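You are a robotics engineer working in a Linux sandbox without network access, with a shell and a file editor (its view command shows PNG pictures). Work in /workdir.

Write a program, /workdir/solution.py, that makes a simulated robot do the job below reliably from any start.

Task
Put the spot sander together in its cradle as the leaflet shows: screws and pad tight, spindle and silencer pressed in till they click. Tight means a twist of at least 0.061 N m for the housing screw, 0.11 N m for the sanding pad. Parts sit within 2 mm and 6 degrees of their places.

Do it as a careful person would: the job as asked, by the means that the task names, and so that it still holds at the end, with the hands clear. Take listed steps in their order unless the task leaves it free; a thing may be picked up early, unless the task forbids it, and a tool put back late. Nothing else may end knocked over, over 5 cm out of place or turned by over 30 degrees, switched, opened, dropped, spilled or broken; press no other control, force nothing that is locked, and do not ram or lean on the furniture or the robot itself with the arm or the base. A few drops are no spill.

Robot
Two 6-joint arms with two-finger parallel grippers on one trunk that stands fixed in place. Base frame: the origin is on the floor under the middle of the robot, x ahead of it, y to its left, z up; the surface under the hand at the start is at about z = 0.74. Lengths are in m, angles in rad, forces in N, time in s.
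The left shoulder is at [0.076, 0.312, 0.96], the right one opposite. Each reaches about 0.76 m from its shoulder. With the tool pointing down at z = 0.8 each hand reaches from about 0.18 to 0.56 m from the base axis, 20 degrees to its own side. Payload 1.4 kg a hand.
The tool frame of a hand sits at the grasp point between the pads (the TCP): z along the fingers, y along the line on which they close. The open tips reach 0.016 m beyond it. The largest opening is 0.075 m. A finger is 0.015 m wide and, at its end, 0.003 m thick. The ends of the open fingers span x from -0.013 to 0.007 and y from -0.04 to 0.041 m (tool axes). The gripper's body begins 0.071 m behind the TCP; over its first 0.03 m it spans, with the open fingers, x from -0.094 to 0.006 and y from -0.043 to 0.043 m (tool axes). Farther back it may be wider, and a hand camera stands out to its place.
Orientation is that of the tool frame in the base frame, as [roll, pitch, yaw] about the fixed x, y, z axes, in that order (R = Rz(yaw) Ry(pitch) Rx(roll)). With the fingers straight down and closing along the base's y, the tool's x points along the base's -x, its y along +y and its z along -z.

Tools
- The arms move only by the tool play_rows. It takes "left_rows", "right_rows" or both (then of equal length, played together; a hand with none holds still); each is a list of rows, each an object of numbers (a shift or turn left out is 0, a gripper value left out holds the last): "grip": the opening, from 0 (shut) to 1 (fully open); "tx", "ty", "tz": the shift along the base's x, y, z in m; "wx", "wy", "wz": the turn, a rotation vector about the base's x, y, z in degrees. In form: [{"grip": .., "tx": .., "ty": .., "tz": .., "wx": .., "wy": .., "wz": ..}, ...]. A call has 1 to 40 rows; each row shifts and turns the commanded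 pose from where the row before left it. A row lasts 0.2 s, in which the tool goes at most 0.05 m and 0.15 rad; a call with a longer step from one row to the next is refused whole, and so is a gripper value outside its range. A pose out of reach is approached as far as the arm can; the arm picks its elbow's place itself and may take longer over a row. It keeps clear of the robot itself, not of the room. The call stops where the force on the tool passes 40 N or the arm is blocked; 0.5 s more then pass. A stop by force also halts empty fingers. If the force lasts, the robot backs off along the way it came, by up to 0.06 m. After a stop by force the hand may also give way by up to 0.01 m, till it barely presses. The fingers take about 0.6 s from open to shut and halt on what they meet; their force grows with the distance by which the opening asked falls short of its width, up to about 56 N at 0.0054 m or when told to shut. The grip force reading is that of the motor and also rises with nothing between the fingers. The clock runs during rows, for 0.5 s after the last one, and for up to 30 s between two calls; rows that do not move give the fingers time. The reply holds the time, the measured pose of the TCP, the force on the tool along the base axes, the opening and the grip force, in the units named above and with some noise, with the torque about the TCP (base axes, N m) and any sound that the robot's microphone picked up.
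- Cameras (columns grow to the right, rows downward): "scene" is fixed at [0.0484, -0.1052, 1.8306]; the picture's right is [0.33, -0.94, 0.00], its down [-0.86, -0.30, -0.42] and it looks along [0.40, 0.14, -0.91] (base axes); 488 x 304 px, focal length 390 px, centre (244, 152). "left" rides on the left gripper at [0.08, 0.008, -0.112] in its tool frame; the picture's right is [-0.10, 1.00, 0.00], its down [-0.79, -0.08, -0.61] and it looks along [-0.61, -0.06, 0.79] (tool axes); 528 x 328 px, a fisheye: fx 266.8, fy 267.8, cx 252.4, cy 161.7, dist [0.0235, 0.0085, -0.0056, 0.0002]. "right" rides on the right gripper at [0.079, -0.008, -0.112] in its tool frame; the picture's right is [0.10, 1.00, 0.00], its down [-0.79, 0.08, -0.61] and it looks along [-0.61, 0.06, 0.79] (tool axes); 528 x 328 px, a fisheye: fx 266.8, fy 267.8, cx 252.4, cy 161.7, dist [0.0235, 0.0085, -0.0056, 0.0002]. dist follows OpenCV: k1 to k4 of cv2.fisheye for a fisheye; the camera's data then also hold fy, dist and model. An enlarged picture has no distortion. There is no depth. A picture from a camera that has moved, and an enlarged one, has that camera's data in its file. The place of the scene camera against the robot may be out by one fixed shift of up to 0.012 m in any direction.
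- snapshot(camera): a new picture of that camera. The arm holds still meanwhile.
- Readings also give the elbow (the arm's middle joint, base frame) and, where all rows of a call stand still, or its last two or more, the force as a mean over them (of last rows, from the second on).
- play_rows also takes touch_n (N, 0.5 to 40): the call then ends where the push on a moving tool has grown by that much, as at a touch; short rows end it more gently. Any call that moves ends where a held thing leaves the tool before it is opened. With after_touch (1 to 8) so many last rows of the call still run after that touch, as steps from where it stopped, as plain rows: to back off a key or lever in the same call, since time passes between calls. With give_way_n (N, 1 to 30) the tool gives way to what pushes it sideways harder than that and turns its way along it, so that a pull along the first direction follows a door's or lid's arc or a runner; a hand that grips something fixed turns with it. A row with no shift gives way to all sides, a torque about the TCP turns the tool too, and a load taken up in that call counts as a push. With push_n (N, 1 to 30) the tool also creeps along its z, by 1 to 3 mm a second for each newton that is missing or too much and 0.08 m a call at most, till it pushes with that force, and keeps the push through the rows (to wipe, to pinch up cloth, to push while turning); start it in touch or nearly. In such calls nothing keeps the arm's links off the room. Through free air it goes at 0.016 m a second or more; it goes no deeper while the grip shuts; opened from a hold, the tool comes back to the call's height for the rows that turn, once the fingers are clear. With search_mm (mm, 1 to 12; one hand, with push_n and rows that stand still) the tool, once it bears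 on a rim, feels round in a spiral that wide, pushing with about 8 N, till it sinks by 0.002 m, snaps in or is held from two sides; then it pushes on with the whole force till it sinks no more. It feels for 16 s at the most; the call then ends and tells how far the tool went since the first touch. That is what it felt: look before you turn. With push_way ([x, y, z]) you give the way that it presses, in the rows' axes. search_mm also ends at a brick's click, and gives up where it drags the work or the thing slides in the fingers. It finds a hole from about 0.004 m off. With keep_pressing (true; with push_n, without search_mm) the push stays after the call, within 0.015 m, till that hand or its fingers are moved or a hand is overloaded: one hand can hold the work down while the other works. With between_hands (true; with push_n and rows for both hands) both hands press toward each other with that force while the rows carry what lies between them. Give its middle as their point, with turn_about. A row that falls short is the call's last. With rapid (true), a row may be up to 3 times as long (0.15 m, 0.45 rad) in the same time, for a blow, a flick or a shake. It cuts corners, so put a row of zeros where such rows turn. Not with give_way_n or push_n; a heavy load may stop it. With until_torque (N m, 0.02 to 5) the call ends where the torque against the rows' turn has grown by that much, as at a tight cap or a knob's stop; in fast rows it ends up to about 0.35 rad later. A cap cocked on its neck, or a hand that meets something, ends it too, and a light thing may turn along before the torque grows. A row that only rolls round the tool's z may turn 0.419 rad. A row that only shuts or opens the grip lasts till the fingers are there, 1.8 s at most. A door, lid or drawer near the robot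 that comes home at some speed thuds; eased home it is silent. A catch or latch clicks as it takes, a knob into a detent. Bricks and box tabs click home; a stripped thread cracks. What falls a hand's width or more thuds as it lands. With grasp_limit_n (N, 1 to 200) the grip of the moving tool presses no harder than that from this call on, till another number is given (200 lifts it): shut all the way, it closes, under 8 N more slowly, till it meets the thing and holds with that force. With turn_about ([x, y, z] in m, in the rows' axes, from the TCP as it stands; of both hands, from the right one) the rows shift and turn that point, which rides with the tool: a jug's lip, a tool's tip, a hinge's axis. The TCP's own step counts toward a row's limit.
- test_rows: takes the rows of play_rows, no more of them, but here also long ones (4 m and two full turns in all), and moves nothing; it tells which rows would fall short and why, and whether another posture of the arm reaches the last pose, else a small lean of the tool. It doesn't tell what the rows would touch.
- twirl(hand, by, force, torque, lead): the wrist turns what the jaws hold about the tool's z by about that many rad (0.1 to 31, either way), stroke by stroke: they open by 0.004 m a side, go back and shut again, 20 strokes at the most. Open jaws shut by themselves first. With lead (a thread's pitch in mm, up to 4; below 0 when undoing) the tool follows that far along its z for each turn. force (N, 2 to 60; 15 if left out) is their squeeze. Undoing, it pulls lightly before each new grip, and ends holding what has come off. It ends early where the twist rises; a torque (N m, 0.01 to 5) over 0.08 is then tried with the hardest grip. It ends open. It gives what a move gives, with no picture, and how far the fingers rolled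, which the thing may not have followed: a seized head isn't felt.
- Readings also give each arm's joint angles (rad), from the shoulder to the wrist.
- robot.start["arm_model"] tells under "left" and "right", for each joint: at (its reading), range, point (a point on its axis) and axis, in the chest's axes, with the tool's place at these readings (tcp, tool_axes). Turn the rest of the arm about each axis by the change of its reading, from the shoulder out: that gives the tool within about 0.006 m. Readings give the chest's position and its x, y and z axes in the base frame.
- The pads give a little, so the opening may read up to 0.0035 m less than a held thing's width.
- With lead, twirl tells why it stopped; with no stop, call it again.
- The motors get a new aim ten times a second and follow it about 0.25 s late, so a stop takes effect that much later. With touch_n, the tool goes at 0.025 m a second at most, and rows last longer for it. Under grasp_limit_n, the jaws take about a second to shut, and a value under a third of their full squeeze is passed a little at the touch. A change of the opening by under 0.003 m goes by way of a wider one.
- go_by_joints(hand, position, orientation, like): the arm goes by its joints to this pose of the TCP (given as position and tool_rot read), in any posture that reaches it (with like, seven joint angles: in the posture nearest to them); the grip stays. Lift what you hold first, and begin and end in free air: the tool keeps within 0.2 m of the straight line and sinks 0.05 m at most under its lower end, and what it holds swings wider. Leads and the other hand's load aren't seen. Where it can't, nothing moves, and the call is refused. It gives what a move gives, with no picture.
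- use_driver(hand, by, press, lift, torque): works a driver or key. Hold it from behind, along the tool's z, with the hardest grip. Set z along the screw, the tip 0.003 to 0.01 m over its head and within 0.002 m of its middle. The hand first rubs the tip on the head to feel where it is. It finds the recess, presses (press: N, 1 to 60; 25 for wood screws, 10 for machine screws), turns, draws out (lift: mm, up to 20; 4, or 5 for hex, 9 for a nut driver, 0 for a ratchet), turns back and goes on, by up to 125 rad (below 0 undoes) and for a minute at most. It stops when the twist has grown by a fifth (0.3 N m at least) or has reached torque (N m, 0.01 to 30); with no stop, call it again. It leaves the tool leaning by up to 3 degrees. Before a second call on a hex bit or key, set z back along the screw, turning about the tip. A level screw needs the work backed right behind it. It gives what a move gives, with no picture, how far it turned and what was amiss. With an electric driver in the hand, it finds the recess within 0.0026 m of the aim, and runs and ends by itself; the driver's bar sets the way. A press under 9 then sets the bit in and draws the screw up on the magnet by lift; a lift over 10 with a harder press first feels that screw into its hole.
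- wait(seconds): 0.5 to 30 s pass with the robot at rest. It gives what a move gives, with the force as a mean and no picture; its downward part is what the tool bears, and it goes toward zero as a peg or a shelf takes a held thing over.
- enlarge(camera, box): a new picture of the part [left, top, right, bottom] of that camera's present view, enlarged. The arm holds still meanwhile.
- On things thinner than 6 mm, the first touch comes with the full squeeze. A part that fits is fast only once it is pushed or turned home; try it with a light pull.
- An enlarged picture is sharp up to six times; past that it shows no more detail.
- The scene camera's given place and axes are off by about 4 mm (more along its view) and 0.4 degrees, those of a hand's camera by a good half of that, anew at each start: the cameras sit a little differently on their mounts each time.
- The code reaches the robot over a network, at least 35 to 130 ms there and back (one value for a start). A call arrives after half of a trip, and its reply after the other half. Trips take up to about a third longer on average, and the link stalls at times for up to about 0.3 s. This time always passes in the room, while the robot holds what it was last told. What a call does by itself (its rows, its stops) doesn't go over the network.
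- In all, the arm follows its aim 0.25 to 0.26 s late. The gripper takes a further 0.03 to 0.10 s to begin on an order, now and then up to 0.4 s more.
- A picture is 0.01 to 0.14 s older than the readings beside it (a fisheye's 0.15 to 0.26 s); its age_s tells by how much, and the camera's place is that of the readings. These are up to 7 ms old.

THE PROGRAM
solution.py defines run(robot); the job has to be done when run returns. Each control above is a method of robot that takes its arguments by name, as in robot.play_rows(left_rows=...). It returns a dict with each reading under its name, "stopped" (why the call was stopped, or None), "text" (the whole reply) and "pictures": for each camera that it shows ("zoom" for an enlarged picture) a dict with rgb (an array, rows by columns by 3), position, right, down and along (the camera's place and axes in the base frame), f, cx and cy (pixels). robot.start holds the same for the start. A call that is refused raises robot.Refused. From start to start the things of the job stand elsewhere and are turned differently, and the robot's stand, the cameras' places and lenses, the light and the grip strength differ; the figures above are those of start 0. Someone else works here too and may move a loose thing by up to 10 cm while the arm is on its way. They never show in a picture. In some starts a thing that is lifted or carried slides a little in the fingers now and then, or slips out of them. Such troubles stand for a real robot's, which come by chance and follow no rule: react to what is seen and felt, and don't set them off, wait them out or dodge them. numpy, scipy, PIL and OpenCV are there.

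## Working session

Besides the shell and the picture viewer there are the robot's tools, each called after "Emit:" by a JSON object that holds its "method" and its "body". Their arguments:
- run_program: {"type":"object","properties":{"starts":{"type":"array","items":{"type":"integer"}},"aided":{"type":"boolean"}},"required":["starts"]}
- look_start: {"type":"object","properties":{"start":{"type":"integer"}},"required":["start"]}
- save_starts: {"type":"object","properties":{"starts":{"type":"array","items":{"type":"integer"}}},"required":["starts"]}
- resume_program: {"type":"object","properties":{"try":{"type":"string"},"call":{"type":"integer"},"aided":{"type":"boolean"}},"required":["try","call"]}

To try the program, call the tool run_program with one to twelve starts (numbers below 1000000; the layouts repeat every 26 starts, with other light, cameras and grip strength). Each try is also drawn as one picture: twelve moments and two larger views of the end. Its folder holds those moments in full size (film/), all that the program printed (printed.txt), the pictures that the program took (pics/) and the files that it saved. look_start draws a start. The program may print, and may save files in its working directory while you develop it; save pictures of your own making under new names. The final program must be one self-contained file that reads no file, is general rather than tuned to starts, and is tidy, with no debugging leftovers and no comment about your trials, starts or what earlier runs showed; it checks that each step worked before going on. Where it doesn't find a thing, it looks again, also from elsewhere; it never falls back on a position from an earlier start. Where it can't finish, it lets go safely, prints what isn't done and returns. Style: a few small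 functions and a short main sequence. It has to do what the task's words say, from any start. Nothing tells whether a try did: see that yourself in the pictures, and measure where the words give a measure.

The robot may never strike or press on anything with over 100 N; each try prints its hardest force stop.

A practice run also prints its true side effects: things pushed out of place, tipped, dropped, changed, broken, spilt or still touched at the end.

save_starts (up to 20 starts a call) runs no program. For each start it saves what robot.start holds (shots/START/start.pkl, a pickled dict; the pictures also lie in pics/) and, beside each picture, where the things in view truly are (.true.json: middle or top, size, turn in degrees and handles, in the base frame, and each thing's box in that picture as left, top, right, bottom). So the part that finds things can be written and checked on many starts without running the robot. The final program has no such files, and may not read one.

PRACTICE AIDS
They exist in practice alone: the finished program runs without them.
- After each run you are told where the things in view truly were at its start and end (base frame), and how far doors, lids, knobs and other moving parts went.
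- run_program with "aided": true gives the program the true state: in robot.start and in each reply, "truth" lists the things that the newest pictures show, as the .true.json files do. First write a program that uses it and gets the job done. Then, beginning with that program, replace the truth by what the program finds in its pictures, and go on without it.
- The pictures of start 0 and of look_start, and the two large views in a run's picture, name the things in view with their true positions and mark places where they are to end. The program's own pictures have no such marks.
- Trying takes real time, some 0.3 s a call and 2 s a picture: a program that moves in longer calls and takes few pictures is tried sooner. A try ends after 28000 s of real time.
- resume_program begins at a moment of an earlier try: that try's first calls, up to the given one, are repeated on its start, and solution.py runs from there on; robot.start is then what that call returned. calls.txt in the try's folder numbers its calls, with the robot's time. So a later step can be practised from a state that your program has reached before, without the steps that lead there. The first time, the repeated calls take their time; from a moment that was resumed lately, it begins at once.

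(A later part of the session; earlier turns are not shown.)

```bash
cd /workdir; cat src/h_hands.py src/i_steps.py
```

```text
# ---------------------------------------------------------------- picking up and setting down

def best_grasp(bench, part, onward=True):
    """The arm and the grasp that suit where the part is, and onward also where it goes."""
    eases = [bench.pick_ease(arm, part) for arm in bench.arms]
    if onward:
        eases = [both(ease, bench.goal_ease(arm, part)) if ease.max() > -np.inf else ease for arm, ease in zip(bench.arms, eases)]
    k, i, j = np.unravel_index(np.argmax(eases), np.shape(eases))
    return bench.arms[k], part.grasps[i, j], np.max(eases)


def pick(bench, arm, part, grasp):
    """Takes a part; returns False, and leaves it, if a close look shows it so far off that the grasp needs a new thought."""
    bench.park(bench.other(arm))
    bench.travel(arm, shifted(part.T @ grasp, hover(part) * UP), min(part.hold.width + OPENING + 0.003, WIDEST))
    planned = part.T
    if not bench.locate(arm, part, 0.018):
        raise Trouble(f'the {part.name} is not where it was')
    off = gap(planned @ grasp, part.T @ grasp)
    log('   located', fmt(off))
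    if np.linalg.norm(off[:3]) > 0.008 or np.linalg.norm(off[3:]) > 7 * DEG:
        return False
    if not arm.settle(part.T @ grasp, max(hover(part) - 0.014, 0.01)):
        raise Trouble(f'the hand does not get to the {part.name}')
    arm.grip(0, grasp_limit_n=part.hold.force)
    if abs(arm.width - part.hold.width + 1.5 * MM) > 2.5 * MM or arm.width < part.hold.width / 2:
        raise Trouble(f'the fingers missed the {part.name}')
    rise, known = 0.015, False
    if part.rack:
        rise += (part.goal[2, 3] + part.seat.depth if part.rack.thing is bench.cradle else part.rack.thing.shape.high[2]) - part.T[2, 3]
        known = bench.locate(arm, part, 0.005)
    arm.held, arm.in_hand, part.rack = part, squared(part, inv(arm.T) @ part.T), None
    log('   width', arm.width * 1e3, 'in hand err', fmt(gap(inv(grasp), arm.in_hand)[:3]))
    arm.rise(max(rise, 0.015))
    see_held(bench, arm, play=0.3 if known else 1.5)
    return True


def squared(part, in_hand):
    """A part's pose in the tool frame once the pads have centred it and set it square."""
    R = rot(np.cross(in_hand[:3, 2], unit(in_hand[:3, 2] * [1, 0, 1]))) @ in_hand[:3, :3]
    if part.shape is VANE or not part.period:
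        side = np.sign(R[1, 1]) if part.period else -1 if R[0, 2] > 0 else 1
        R = np.array([np.cross([0, side, 0], R[:, 2]), [0, side, 0], R[:, 2]]).T
    grip = part.hold.low * UP
    return pose(carry(in_hand, grip) * [1, 0, 1] - R @ grip, R)


def see_held(bench, arm, view=None, play=0.3):
    """Measures how the part sits in the fingers. It may have slid down, or turned between the pads."""
    part, T = arm.held, arm.T @ arm.in_hand
    view = view or bench.look(arm, carry(T, part.shape.middle), part.shape.radius + 0.008, part)
    closing, axis = arm.T[:3, 1], T[:3, 2]
    to_foot = np.eye(6)
    to_foot[:3, 3:] = np.cross(axis * part.hold.low, np.eye(3)).T
    fits = []
    for play, slide, swing, reach in ((play, 0.5 if part.shape is SCREW else 1.5, 1.5, 0.004), (2, 4, 6, 0.012)):
        cov = doubt((play, play, slide), 0.4)
        cov[3:, 3:] += (swing * DEG) ** 2 * (np.outer(closing, closing) + np.outer(axis, axis) * (part.shape is not VANE))
        fits.append(search(view, part.group, T, to_foot @ cov @ to_foot.T, reach, enough=0.6))
        if fits[-1].match > 0.55:
            break
    found = fits[-1] if fits[-1].match > fits[0].match + 0.08 else fits[0]
    if play > 1 or VERBOSE: log('   held', [round(float(f.match), 2) for f in fits], fmt(gap(arm.in_hand, inv(arm.T) @ found.T)))
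    if found.match < 0.35:
        raise Trouble(f'the {part.name} does not show in the fingers')
    arm.in_hand = inv(arm.T) @ found.T


def let_go(bench, arm):
    """Opens the fingers a little and draws them up, clear of the part."""
    part = arm.held
    arm.held = None
    arm.go(arm.T)
    arm.grip(min(part.hold.width + 0.006, WIDEST))
    arm.rise(hover(part) + 0.01, 0.01)


def better_place(bench, arm):
    """A free place on the table for the held part, from where a hand can take it on to its seat."""
    part, obstacles = arm.held, bench.obstacles()
    own = shifted(part.rests[0], -carry(part.rests[0], part.shape.middle) * [1, 1, 0])
    spots = np.array([flat(x, y) for x in np.arange(-0.19, 0.13, 0.02) for y in np.arange(-0.4, 0.41, 0.02)])
    ring = np.array([(*polar(part.shape.radius * k, a), 0.01, 0) for a in range(0, 360, 30) for k in (0.5, 1)])
    room = clearance(spots, ring, obstacles, 0.035)
    chosen = []
    for k in np.argsort(-room + 0.02 * np.abs(spots[:, 1, 3])):
        if room[k] > 0.012 and all(np.linalg.norm(spots[k, :2, 3] - T[:2, 3]) > 0.045 for T in chosen):
            chosen.append(spots[k])
    places = np.array([T @ flat(yaw=a * DEG) @ own for T in chosen[:24] for a in range(0, 360, 12)])
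    ease = hold_ease(arm, places @ inv(arm.in_hand), part.hold.width, 0.03, obstacles)
    places, ease = places[ease > -np.inf], ease[ease > -np.inf]
    if not len(places):
        raise Trouble(f'there is no room for the {part.name}')
    onward = np.full(len(places), -9.0)
    for other in bench.arms:
        goal = bench.goal_ease(other, part)
        if goal.max() > -np.inf:
            able = goal > goal.max() - 0.8
            onward = np.maximum(onward, both(reach_ease(other, places[:, None] @ part.grasps[able], 0.03), goal[able]).max(1))
    best = []
    for k in np.argsort(-both(ease, onward))[:30:3]:
        part.place = places[k]
        best.append((both(ease[k], max(best_grasp(bench, part)[2], -9)), k))
        if best[-1][0] > 0.6:
            break
    log('   better place', best, fp(places[max(best)[1]]))
    return places[max(best)[1]]


def set_down(bench, arm):
    part, place = arm.held, better_place(bench, arm)
    T = place @ inv(arm.in_hand)
    bench.travel(arm, shifted(T, 0.02 * UP))
    arm.go(shifted(T, -0.005 * UP), step=0.004)
    part.place = shifted(place, (arm.T[:3, 3] - T[:3, 3]) * [1, 1, 0])
    let_go(bench, arm)


def choose_twin(bench, first, second):
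    """Of two loose parts that are alike, lets the first be the one that is easier to take to its seat."""
    ease = best_grasp(bench, first)[2]
    first.place, second.place = second.place, first.place
    if best_grasp(bench, first)[2] < ease:
        first.place, second.place = second.place, first.place


def fetch(bench, part):
    """Takes a part with a hold that suits its seat, if need be by way of another place; returns the arm."""
    relays = 0
    for _ in range(8):
        arm, grasp, ease = best_grasp(bench, part)
        direct = ease > -np.inf
        if direct and not relays and not part.home:
            at_seat = any_turn(part, bench.seat_ease(arm, part, part.goal @ part.grasps))[(part.grasps == grasp).all((2, 3))].max()
            direct = at_seat > max(bench.goal_ease(other, part).max() for other in bench.arms) - 0.45
        log('#####', part.name, arm.hand, 'ease', ease, 'direct', direct, 'lean', lean_of(grasp))
        if not direct:
            arm, grasp, ease = best_grasp(bench, part, onward=False)
        if ease == -np.inf:
            break
        if pick(bench, arm, part, grasp):
            if direct:
                return arm
            set_down(bench, arm)
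            relays += 1
    raise Trouble(f'no hand can take the {part.name} to its seat')


# ---------------------------------------------------------------- putting a part in

def choose_seat(bench, arm, poses):
    """Of the poses on its mate that are as good as each other, gives the held part the one that suits the hold."""
    part = arm.held
    ease = bench.seat_ease(arm, part, part.seat.mate.T @ poses @ inv(arm.in_hand))
    part.seat = part.seat._replace(pose=poses[ease.argmax()])
    log('   seat ease', ease.max(), 'heading', head_of(over_seat(arm, 0)), 'lean', lean_of(over_seat(arm, 0)))


def see_both(bench, arm):
    """Looks at the held part and at its mate in one picture; returns the nudge that would take the part home."""
    part, mate = arm.held, arm.held.seat.mate
    T = arm.T @ arm.in_hand
    low, high = np.array([*part.goal[:2, 3] * 0.7, max(part.goal[2, 3] - 0.03, 0.02)]), carry(T, part.shape.high * UP)
    view = bench.sight(arm, (low + high) / 2, max(0.058, np.linalg.norm(high - low) / 2 + part.shape.high[0]))
    found = bench.refit(view, mate, bench.sander(), mate.play)
    if found.match > 0.4:
        mate.sits = level(inv(mate.seat.mate.T) @ found.T, mate.sits[2, 3])
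    view.blockers = [b for b in view.blockers if b[0] is not part.shape] + [(t.shape, t.T, 0.3 * MM) for t in bench.sander()]
    see_held(bench, arm, view)
    return gap(arm.T @ arm.in_hand, part.goal)


def outward(arm):
    """The level directions away from the shoulder and across."""
    a = arm.model.true_joints(arm.q)[0]
    return np.array([[np.cos(a), np.sin(a), 0], [-np.sin(a), np.cos(a), 0]])


def over_seat(arm, height, aside=(0, 0)):
    """The tool's pose with the held part that high over its goal, and that far outward and across."""
    return shifted(arm.held.goal, height * UP + aside @ outward(arm)) @ inv(arm.in_hand)


def align(bench, arm, aside, fine):
    """Brings the held part over its seat, and leaves in the arm's lead what it took to get it there."""
    height = arm.held.seat.depth + 5 * MM
    for k in range(7):
        aims = arm.drop(over_seat(arm, height, aside), fine=fine)
        arm.move(aims, 0.02)
        see_both(bench, arm)
        T = over_seat(arm, height, aside)
        miss = gap(arm.T @ arm.in_hand, T @ arm.in_hand)
        out, across = outward(arm) @ miss[:3]
        log('   miss out %.2f across %.2f z %.1f' % (out / MM, across / MM, miss[2] / MM), miss[3:] / DEG, fine, (arm.lead * 1e3).round())
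        coarse, fine = not fine, abs(arm.change_for(T)[0]) < 0.006
        done = fine and abs(across) < 0.35 * MM and abs(out) < 1.2 * MM and abs(miss[2]) < 2.5 * MM and np.abs(miss[3:]).max() < 1.7 * DEG
        aim = aims[-1] + arm.change_for(T, fine) * (0.8 if coarse else 0.6) * ([0, 1, 1, 1, 0, 0] if done else 1)
        if coarse and fine:
            aim[0] = arm.q[0]
        arm.lead += aim - arm.aim_for(T)
        if done:
            break


LANDINGS = np.array([(-1, 0.2), (-2, 0.2), (-1, 0), (0, 0.2), (-2.5, 0.6), (-1.5, -0.3), (-0.5, 0.9), (-1.5, -0.6)]) * MM


def feel_in(bench, arm):
    """Lowers the held part until it has entered its seat, and tells how high over its goal it then is.

    A part pressed on a rim slides most easily outward, so it lands a little inward and is swept across the mouth.
    """
    depth, stop = arm.held.seat.depth, arm.held.seat.stop
    for k, aside in enumerate(LANDINGS):
        align(bench, arm, aside, k > 0)
        arm.go(*[over_seat(arm, depth - down * MM, aside) for down in range(-4, 6)])
        for nudge in range(3):
            miss = see_both(bench, arm)
            (out, across), inside = outward(arm) @ miss[:3], depth + miss[2]
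            log('   down', nudge, 'out %.2f across %.2f' % (out / MM, across / MM), 'in by %.1f' % (inside / MM), miss[3:] / DEG)
            if inside > min(1.8 * MM, 0.55 * (depth - stop)) and np.hypot(out, across) < 1.1 * MM + 0.15 * inside:
                return -miss[2]
            if nudge == 2 or abs(across) > 1.2 * MM or out < -1.6 * MM:
                break
            if nudge == 0 and (out > 0.3 * MM or inside < -0.3 * MM):
                arm.shove((min(inside, 0) - 2 * MM) * UP + (out + 2.5 * MM) * (out > 0) * outward(arm)[0], 0.001)
            else:
                arm.wiggle(0.03 if inside > MM else 0.02)
        if inside > 2 * MM:
            arm.rise(inside + 0.008, 0.005)
    raise Trouble(f'the {arm.held.name} does not go in')


def slide_home(bench, arm, height):
    """Lowers a part that has entered its seat to where it is let go, or as far as it will go."""
    depth, stop = arm.held.seat.depth, arm.held.seat.stop
    near = 0.7 * MM
    for extra in np.array([3, 3, 6, 6, 9]) * MM:
        if height < stop + near:
            return
        if near > 0.7 * MM:
            arm.wiggle(0.025)
        arm.go(*[over_seat(arm, h) for h in np.arange(height - 0.012, stop, -0.012)], over_seat(arm, stop - extra), step=0.004)
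        miss = see_both(bench, arm)
        log('   home', extra / MM, 'out %.2f across %.2f' % tuple(outward(arm) @ miss[:3] / MM), 'height %.1f' % (-miss[2] / MM), miss[3:] / DEG)
        height, near = -miss[2], np.clip((depth - stop) / 3, 1.6 * MM, 3 * MM)


def click_home(bench, arm):
    """Presses the held part down, ever harder, until it clicks."""
    q = arm.aim_for(over_seat(arm, 0))
    for force in (4, 8, 12, 16, 22):
        if not arm.clicked:
            arm.press(q, force)
    arm.move([q], 0.015)
    log('   clicked', arm.clicked, fmt(gap(arm.T @ arm.in_hand, arm.held.goal)))
    if not arm.clicked:
        raise Trouble(f'the {arm.held.name} does not click')


def check_seat(bench, arm, part):
    """Looks for a part in or on its seat. It then sits there, or stands on the cradle to be taken again; tells whether it showed."""
    seat, rest = part.seat, part.seat.stop * (part.seat.fast == 'thread')
    was = part.T if part.sits is not None else shifted(part.goal, rest * UP)
    part.sits, part.rack = None, Rack(bench.cradle, was)
    view = bench.sight(arm, (carry(was, part.shape.high * UP) + 0.03 * UP) / 2, 0.06 + part.shape.high[0] / 2 + 0.1 * was[2, 3])
    found = bench.refit(view, part, bench.sander() + [part], doubt((0.5, 0.5, 3), (2, 2, 4)), 0.004)
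    for height in np.arange(0, seat.depth + 0.004, 0.006) if found.match < 0.6 else ():
        part.rack = Rack(bench.cradle, shifted(part.goal, height * UP))
        other = bench.refit(view, part, bench.sander() + [part], doubt(3, (5, 5, 8)), 0.008)
        found = other if other.match > found.match + 0.08 else found
    off = gap(part.goal, found.T)
    log('   result', found.match, found.count, fmt(off))
    part.rack = Rack(bench.cradle, found.T) if found.match > 0.45 else None
    high = off[2] > rest + (2.5 if part.shape is VANE or seat.fast == 'click' else 1.3) * MM
    if part.rack and not high and np.hypot(*off[:2]) < 1.8 * MM and np.hypot(*off[3:5]) < 3 * DEG:
        part.sits = level(inv(seat.mate.T) @ found.T, seat.pose[2, 3] + off[2] * (seat.fast == 'thread'))
        part.rack = None
    return found.match > 0.45


def put_in(bench, arm):
    """Takes the held part to its seat, lets it go there and looks how it sits."""
    part, lead = arm.held, arm.lead.copy()
    choose_seat(bench, arm, np.array([slot @ flat(yaw=a) for slot in bench.free_slots() for a in (0, np.pi)])
                if part in bench.vanes else part.seats())
    bench.travel(arm, over_seat(arm, part.seat.depth + 0.018))
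    see_both(bench, arm)
    try:
        arm.clicked = False
        slide_home(bench, arm, feel_in(bench, arm))
        if part in bench.vanes:
            turn_rotor(bench, arm)
            arm.shove(3.5 * MM * unit((bench.rotor.T[:3, 3] - part.goal[:3, 3]) * [1, 1, 0]), 0.002)
        if part.seat.fast == 'click':
            click_home(bench, arm)
        let_go(bench, arm)
    finally:
        arm.lead = lead
    if not check_seat(bench, arm, part):
        raise Trouble(f'the {part.name} does not show in its seat')


# ---------------------------------------------------------------- turning the rotor, the screws and the pad

def turn_rotor(bench, arm):
    """With a vane half in its slot, turns the rotor so that another slot is within reach, or last to its own place."""
    vane, rotor, slots = arm.held, bench.rotor, bench.free_slots(arm.held)
    axis, off = rotor.T[:3, 3], yaw_of(rotor.T) - yaw_of(rotor.goal)

    def worth(turn):
        poses = [rotor.T @ slot @ flat(yaw=a) for slot in slots for a in (0, np.pi)]
        ease = bench.seat_ease(arm, vane, turned(np.array([vane.goal, *poses]), axis, turn) @ inv(arm.in_hand))
        onward = ease[1:].max() if poses else -9 * abs(wrap(off + turn, rotor.period))
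        return min(ease[0], 0.2) + min(onward, 0.2) - 0.3 * abs(turn)
    target = off + max(-wrap(off, 36 * DEG) + np.array([-36, 0, 36]) * DEG, key=worth)
    for _ in range(4):
        turn = wrap(target - yaw_of(rotor.T) + yaw_of(rotor.goal))
        log('   rotor off', wrap(yaw_of(rotor.T) - yaw_of(rotor.goal)) / DEG, 'turn', turn / DEG, fp(rotor.T))
        if abs(turn) < (5 if slots else 2) * DEG:
            return
        T = over_seat(arm, vane.seat.stop)
        arm.go(*[turned(T, axis, a) for a in np.linspace(0, turn + 5 * DEG * np.sign(turn), 10)], turned(T, axis, turn))
        rotor.sits = rotor.sits @ flat(yaw=turn)
        see_both(bench, arm)


def strokes_for(bench, part):
    """The ways to turn a part clockwise at one hold, each as the arm, its lean and the tool's poses in the part's frame."""
    ways, obstacles = [], bench.obstacles(part)
    for arm in bench.arms:
        able = hold_ease(arm, level(part.goal, part.goal[2, 3]) @ part.grasps, part.hold.width, part.seat.stop + 0.012, obstacles,
                         part.goal[2, 3] + part.hold.low + 3 * MM) > -0.6
        for lean, row, grasps in zip(LEANS, able, part.grasps):
            for first in np.nonzero(row & ~np.roll(row, 1))[0]:
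                ways.append((arm, lean, np.roll(grasps, -first, 0)[:np.argmin(np.roll(row, -first))][::-1]))
    if not any(len(way[2]) > 5 for way in ways):
        raise Trouble(f'no hand can turn the {part.name}')
    return ways


def height_of(bench, arm, part):
    """Measures how high a threaded part still stands."""
    if not check_seat(bench, arm, part) or part.sits is None:
        raise Trouble(f'the {part.name} does not stand in its thread')
    return part.T[2, 3] - part.goal[2, 3]


def stroke(bench, arm, part, grasps, force, torque=None):
    """Grips a threaded part and turns it, up to a torque if one is given, and goes back with open fingers.
    Returns how far the fingers turned it, and whether the torque stopped them."""
    height, width = part.T[2, 3] - part.goal[2, 3], min(part.hold.width + 0.008, WIDEST)
    poses = level(part.T, part.T[2, 3] + max(2.3 * MM - height, 0) * (part.shape is SCREW)) @ grasps
    if np.linalg.norm(gap(arm.T, poses[0])[3:]) > 0.2 or np.linalg.norm(gap(arm.T, poses[0])[:3]) > 0.03:
        bench.park(bench.other(arm))
        bench.travel(arm, shifted(poses[0], 0.015 * UP), width)
    arm.settle(poses[0], 0.012, (1.5 if torque else 2) * MM, 3)
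    arm.grip(0, grasp_limit_n=force)
    start, stopped, gripped = arm.T, '', abs(arm.width - part.hold.width + MM) < 2.5 * MM
    if gripped:
        aims = arm.aims_along(shifted(poses, -MM * UP))[[*range(0, len(poses) - 1, 1 if torque else 3), -1, -1]]
        stopped = arm.play([forward(arm.hand, q) for q in aims], **{'until_torque': torque} if torque else {'rapid': True})
    done = np.argmin([np.linalg.norm(gap(T, arm.T)[3:]) for T in poses])
    log('   stroke', force, torque, fmt(gap(poses[0], start)), 'w %.1f' % (arm.width * 1e3), 'turned', done * 4, 'off', (carry(arm.T @ inv(grasps[done]), [0, 0, part.hold.low]) - carry(part.T, [0, 0, part.hold.low])) * 1e3, stopped[:60])
    arm.grip(width)
    back = shifted(poses[[*range(done, 0, -4), 0]], 0.013 * UP)
    arm.play([forward(arm.hand, arm.aim_for(T)) for T in (shifted(poses[done], 0.006 * UP), back[0], *back)], rapid=True)
    return done * (HEADINGS[1] - HEADINGS[0]), 'torque grew' in stopped


def screw_down(bench, part, light, hard, torque):
    """Runs a threaded part down with a light grip; then, with a hard one, until that torque has twice stopped it at once."""
    ways = strokes_for(bench, part)
    arm, _, grasps = max(ways, key=lambda way: len(way[2]) - 8 * abs(way[1]))
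    log('##### screw down', part.name, arm.hand, len(grasps) * 4, 'lean', lean_of(grasps[0]))
    height, idle = part.T[2, 3] - part.goal[2, 3], 0
    while height > 0.5 * MM and idle < 3:
        turn = 0
        for _ in range(8):
            turn += stroke(bench, arm, part, grasps, light)[0]
            if turn > min(height / MM, 2.5) * np.pi * 0.8:
                break
        before, height = height, height_of(bench, arm, part)
        truths(bench, part.name, 'spindle')
        idle = idle + 1 if before - height < 0.1 * MM else 0
    if height > 1.5 * MM:
        raise Trouble(f'the {part.name} does not run down')
    arm, _, grasps = max(ways, key=lambda way: min(len(way[2]), 20) - 20 * abs(way[1]))
    spare = max(len(grasps) - 24, 0) // 2
    log('   tighten', arm.hand, len(grasps) * 4, 'lean', lean_of(grasps[0]))
    stops = 0
    for _ in range(24):
        turn, stopped = stroke(bench, arm, part, grasps[spare:len(grasps) - spare], hard, torque)
        stops = stops + 1 if stopped and turn < 40 * DEG else 0 if turn >= 40 * DEG else stops
        if VERBOSE or stopped: height_of(bench, arm, part); truths(bench, part.name, 'spindle')
        if stops == 2 and height_of(bench, arm, part) < 1.5 * MM:
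            return
    raise Trouble(f'the {part.name} does not come tight')
```

```bash
cd /workdir; cat src/k_main.py tools/dev.py
```

```text
# ---------------------------------------------------------------- the job

TRIES = 8


def get_ready(bench):
    """Learns where the hands truly are, and finds everything."""
    find_cradle(bench)
    find_leaflet(bench)
    for arm in bench.arms:
        bench.park(arm)
        arm.find_fingers()
    for arm in bench.arms:
        calibrate(bench, arm, [(0, 15, 0.33)], 0.13, 0.06)
    survey(bench, bench.racks + tuple(part for part in bench.parts if part.hold and not part.rack))
    for arm in bench.arms:
        calibrate(bench, arm, [(-35, 20, 0.22), (35, 20, 0.22)], 0.09, 0.02)
    choose_twin(bench, *bench.bearings)


def calibrate(bench, arm, views, radius, reach):
    bench.park(bench.other(arm))
    for offset, lean, distance in views:
        bench.travel(arm, bench.viewpoint(arm, 0.03 * UP, distance, offset * DEG, lean * DEG))
        bench.sight(arm, radius=radius, reach=reach)


def look_from(bench, part, T):
    """Brings the nearer hand to where it sees a part that stands at T; returns that arm."""
    p = carry(T, part.shape.middle)
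    arm = max(bench.arms, key=lambda arm: -abs(arm.bearing(p)))
    bench.park(bench.other(arm))
    bench.travel(arm, bench.viewpoint(arm, p, 0.2), WIDEST)
    return arm


def recover(bench, part):
    """After a mishap: takes the hands clear, lays a loose part down for a new hold, or finds out where the part has got to."""
    arm = bench.busy
    near = arm.T[:3, 3] * [1, 1, 0]
    if not arm.held:
        arm.grip(min(part.hold.width + OPENING, WIDEST))
    arm.rise(0.025 + (part.seat.depth if arm.held else hover(part)), 0.008)
    if arm.held:
        return None if part.home else set_down(bench, arm)
    if part.sits is not None or np.hypot(*near[:2] - part.goal[:2, 3]) < 0.06:
        if check_seat(bench, look_from(bench, part, part.goal), part):
            return
    if part.home:
        part.rack = part.home
        if bench.locate(look_from(bench, part, part.T), part, 0.015):
            return
    part.rack = None
    survey(bench, [part], near)


def persist(bench, part, step):
    """Does a step on a part until the step tells that it has worked."""
    trouble = None
    for _ in range(TRIES):
        try:
            if trouble:
                recover(bench, part)
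            trouble = None
            if step():
                return
        except Trouble as found:
            trouble = found
            log('TROUBLE', trouble)
    raise trouble or Trouble(f'the {part.name} does not sit in its seat')


def mount(bench, part):
    def step():
        if part.sits is None:
            put_in(bench, next((arm for arm in bench.arms if arm.held), None) or fetch(bench, part))
        return part.sits is not None
    persist(bench, part, step)


def tighten(bench, part, light, hard, torque):
    def step():
        mount(bench, part)
        screw_down(bench, part, light, hard, torque)
        return True
    persist(bench, part, step)


def clear_hands(bench):
    for arm in bench.arms:
        with suppress(Trouble):
            if arm.held:
                arm.rise(arm.held.seat.depth + 0.02)
                set_down(bench, arm)
        with suppress(Trouble):
            arm.rise(0.03)
            bench.park(arm)


def steps_of(bench):
    """The leaflet's steps, each with its name."""
    steps = [('finding the parts', partial(get_ready, bench))]
    steps += [(f'fitting the {part.name}', partial(mount, bench, part)) for part in bench.parts[1:-3]]
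    steps += [('tightening a screw', partial(tighten, bench, screw, 20, 56, 0.12)) for screw in bench.screws]
    steps += [(f'fitting the {part.name}', partial(mount, bench, part)) for part in bench.parts[-3:]]
    return steps + [('tightening the pad', partial(tighten, bench, bench.pad, 8, 12, 0.2))]


def run(robot):
    bench = Bench(robot)
    steps = steps_of(bench)
    try:
        while steps:
            steps[0][1]()
            steps.pop(0)
    except Trouble as trouble:
        print(f'Stopped, as {trouble}. Not done:', '; '.join(name for name, _ in steps))
    clear_hands(bench)


# ---- development only
import pickle,time,os,base64,zlib,traceback
np.set_printoptions(precision=2,suppress=True,linewidth=200)
DATA=[];I4=np.eye(4);VERBOSE=False
LOG=open('log.txt','w');T0=time.time()
class Rec:
    n=0;truth={};last=None;t=0
    def __init__(s,r): s.r=r;s.start=r.start;s.Refused=r.Refused;s.see(r.start)
    def see(s,r):
        if r.get('truth'): Rec.truth=r['truth']
        Rec.t=r.get('time_s',Rec.t)
    def __getattr__(s,k):
        f=getattr(s.r,k)
        def g(**kw):
            if time.time()-T0>LIMIT: raise TimeoutError('watchdog')
            r=f(**kw);Rec.n+=1;s.see(r);Rec.last=r
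            t=r.get('text','')
            odd=[l for l in t.split('\n') if l and not l.startswith(('stops so far','time_s','left_','right_','left joints allow','right joints allow','chest','truth','{','['))]
            if k not in('enlarge','snapshot') and odd: log('  !',' | '.join(odd)[:420])
            return r
        return g
def log(*a): LOG.write(f'{Rec.n} '+' '.join(str(round(float(x),2)) if isinstance(x,(float,np.floating)) else str(x) for x in a)+'\n');LOG.flush()
def fmt(d): return '['+' '.join('%.1f'%x for x in np.r_[d[:3]/MM,d[3:]/DEG])+']'
def fp(T): return fmt(gap(I4,T))
def draw(view,items,name):
    im=view.rgb.copy()
    for group,T in items:
        s=view.edges(group,T)
        if len(s)<1: continue
        uv,n,sg=view.project(s,T);o,c=view.nearest_edges(uv,n,sg,2)
        for p,oo in zip(uv,o): cv2.circle(im,(int(p[0]*16),int(p[1]*16)),12,(0,255,0) if abs(oo)<1 else (255,0,255),-1,cv2.LINE_AA,4)
    cv2.putText(im,f'{Rec.n} {name}',(3,14),0,.5,(255,255,0),1)
    cv2.imwrite(f'o{Rec.n:04d}_{name}.jpg',im[...,::-1],[1,88])
_search=search
def search(view,group,T,*a,**k):
    f=_search(view,group,T,*a,**k)
    if getattr(view,'quiet',0): return f
    name=next((n for n,v in globals().items() if v is group[0][0]),'fingers')
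    draw(view,[(group,f.T)],name)
    if f.match<.6 or VERBOSE: log('   see',name,f.match,f.count,fmt(gap(T,f.T)))
    return f
def origin(robot):
    if not robot.start.get('truth'): return None
    o=max((x['centre'] for x in robot.start['truth'] if x['name']=='housing screw'),key=lambda c:c[1])
    return np.array([o[0]+.025,o[1]+.2,.74])
def truths(b,*names):
    if getattr(b,'C',None) is None: return
    for x in Rec.truth:
        p=(np.array(x['centre'])-b.C)*1e3
        if np.hypot(*p[:2])<80 and any(n.split()[-1] in x['name'] for n in names): log('   TRUE',x['name'],p.round(),x['yaw'],x['tilt'])
TRUE_NAMES={'bronze plate':'bronze end plate','rotor':'slotted rotor','cylinder':'motor cylinder','grey plate':'grey end plate','housing':'motor housing','first bearing':'ball bearing','second bearing':'ball bearing','spindle':'sander spindle'}
def errors(b,tr):
    o=[]
    for p in b.parts:
        if p.name in TRUE_NAMES and p.T is not None:
            c=carry(p.T,p.shape.middle);xs=[x for x in tr if x['name']==TRUE_NAMES[p.name]]
            if not xs: o.append(f'{p.name[:5]} notruth');continue
            x=min(xs,key=lambda x:np.linalg.norm((x['centre']-b.C-c)[:2]));d=(x['centre']-b.C-c)*1e3
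            a=wrap((x['yaw']+(0 if p is b.rotor else 90))*DEG-yaw_of(p.T),p.period)/DEG if p.period else wrap((x['yaw']-90)*DEG-np.arctan2(p.T[1,2],p.T[0,2]))/DEG if p is b.spindle else 0
            o.append(f'{p.name[:5]} {d[0]:.0f},{d[1]:.0f},{a:.0f}')
    for r,t in zip(b.racks,((60,240),(-25,-300),(80,-290))):
        if r.T is not None: d=t-r.T[:2,3]*1e3;o.append(f'{r.name[:4]}R {d[0]:.0f},{d[1]:.0f},{yaw_of(r.T)/DEG:.0f}')
    log('ERRORS',' | '.join(o))
def save(b,name,k):
    th=b.fixtures+b.parts;ix=lambda t:next(i for i,x in enumerate(th) if x is t);rk=lambda r:r and (ix(r.thing),r.pose)
    st=dict(C=b.C,n=Rec.n,k=k,busy=b.arms.index(b.busy),arms=[{**{k:v for k,v in a.__dict__.items() if k not in('robot','model','held')},'model':a.model.__dict__,'held':ix(a.held) if a.held else None} for a in b.arms],things=[dict(place=p.place,sits=p.sits,pose=p.seat.pose if p in b.parts else None,rack=rk(p.rack)) for p in th])
    pickle.dump(st,open(f's_{Rec.n:04d}_{k:02d}_{name}.pkl','wb'));log('== saved',k,name,'real',round(time.time()-T0),'sim',Rec.t)
def restore(robot):
    st=pickle.loads(zlib.decompress(base64.b64decode(STATE)));init=Arm.__init__
    def bare(s,robot,hand,base): s.robot=robot;s.hand=hand;s.model=Calibration(hand,base)
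    Arm.__init__=bare;b=Bench(robot);Arm.__init__=init;b.C=st['C'];Rec.n=st['n'];th=b.fixtures+b.parts;b.busy=b.arms[st['busy']]
    for a,d in zip(b.arms,st['arms']):
        a.model.__dict__.update(d.pop('model'));a.__dict__.update(d)
        if a.held is not None: a.held=th[a.held]
    for p,d in zip(th,st['things']):
        p.place,p.sits,p.rack=d['place'],d['sits'],d['rack'] and Rack(th[d['rack'][0]],d['rack'][1])
        if d['pose'] is not None: p.seat=p.seat._replace(pose=d['pose'])
    return b,st['k']+1
STATE=None;LAST=99;LIMIT=4500
def before(b,k): pass
def job(robot):
    if STATE: b,first=restore(robot)
    else: b,first=Bench(robot),0;b.C=origin(robot)
    steps=steps_of(b)
    try:
        for k in range(first,min(len(steps),LAST+1)):
            log('=====',k,steps[k][0]);before(b,k);steps[k][1]()
            if k==0 and b.C is not None: errors(b,robot.start['truth'])
            if k: truths(b,steps[k][0])
            save(b,steps[k][0].split()[-1],k)
    except Trouble as t: log('STOPPED',t);print('stopped:',k,t)
    clear_hands(b)
_from_above=from_above
def from_above(*a,**k):
    v=_from_above(*a,**k);cv2.imwrite(f'top{Rec.n:04d}.png',v.rgb[...,::-1]);DATA.append(('top',Rec.n,v.T.copy(),v.f,v.centre,a[1]));v.quiet=True
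    return v
def lean_of(T): return np.arcsin(-T[2,0])/DEG
def head_of(T): return np.arctan2(-T[0,1],T[1,1])/DEG
def start_no(robot): return int(os.getcwd().split('start')[-1].split('_')[0])
def guarded(f):
    def run(robot):
        robot=Rec(robot)
        try: f(robot)
        except Exception: log(' | '.join(l.strip() for l in traceback.format_exc().split('\n') if l.startswith('  File') or l[:1].strip())[-420:])
        log('END real',round(time.time()-T0),'cpu',round(time.process_time()),'sim',Rec.t);pickle.dump(DATA,open('data.pkl','wb'))
    return run
_correct=Calibration.correct
def correct(s,q,camera,seen,known,cov):
    DATA.append(('learn',s.hand,Rec.n,q.copy(),s.lash.copy(),camera.copy(),seen.T,seen.cov,seen.match,known.copy(),cov,s.x.copy()))
    return _correct(s,q,camera,seen,known,cov)
Calibration.correct=correct
run=guarded(job)
```

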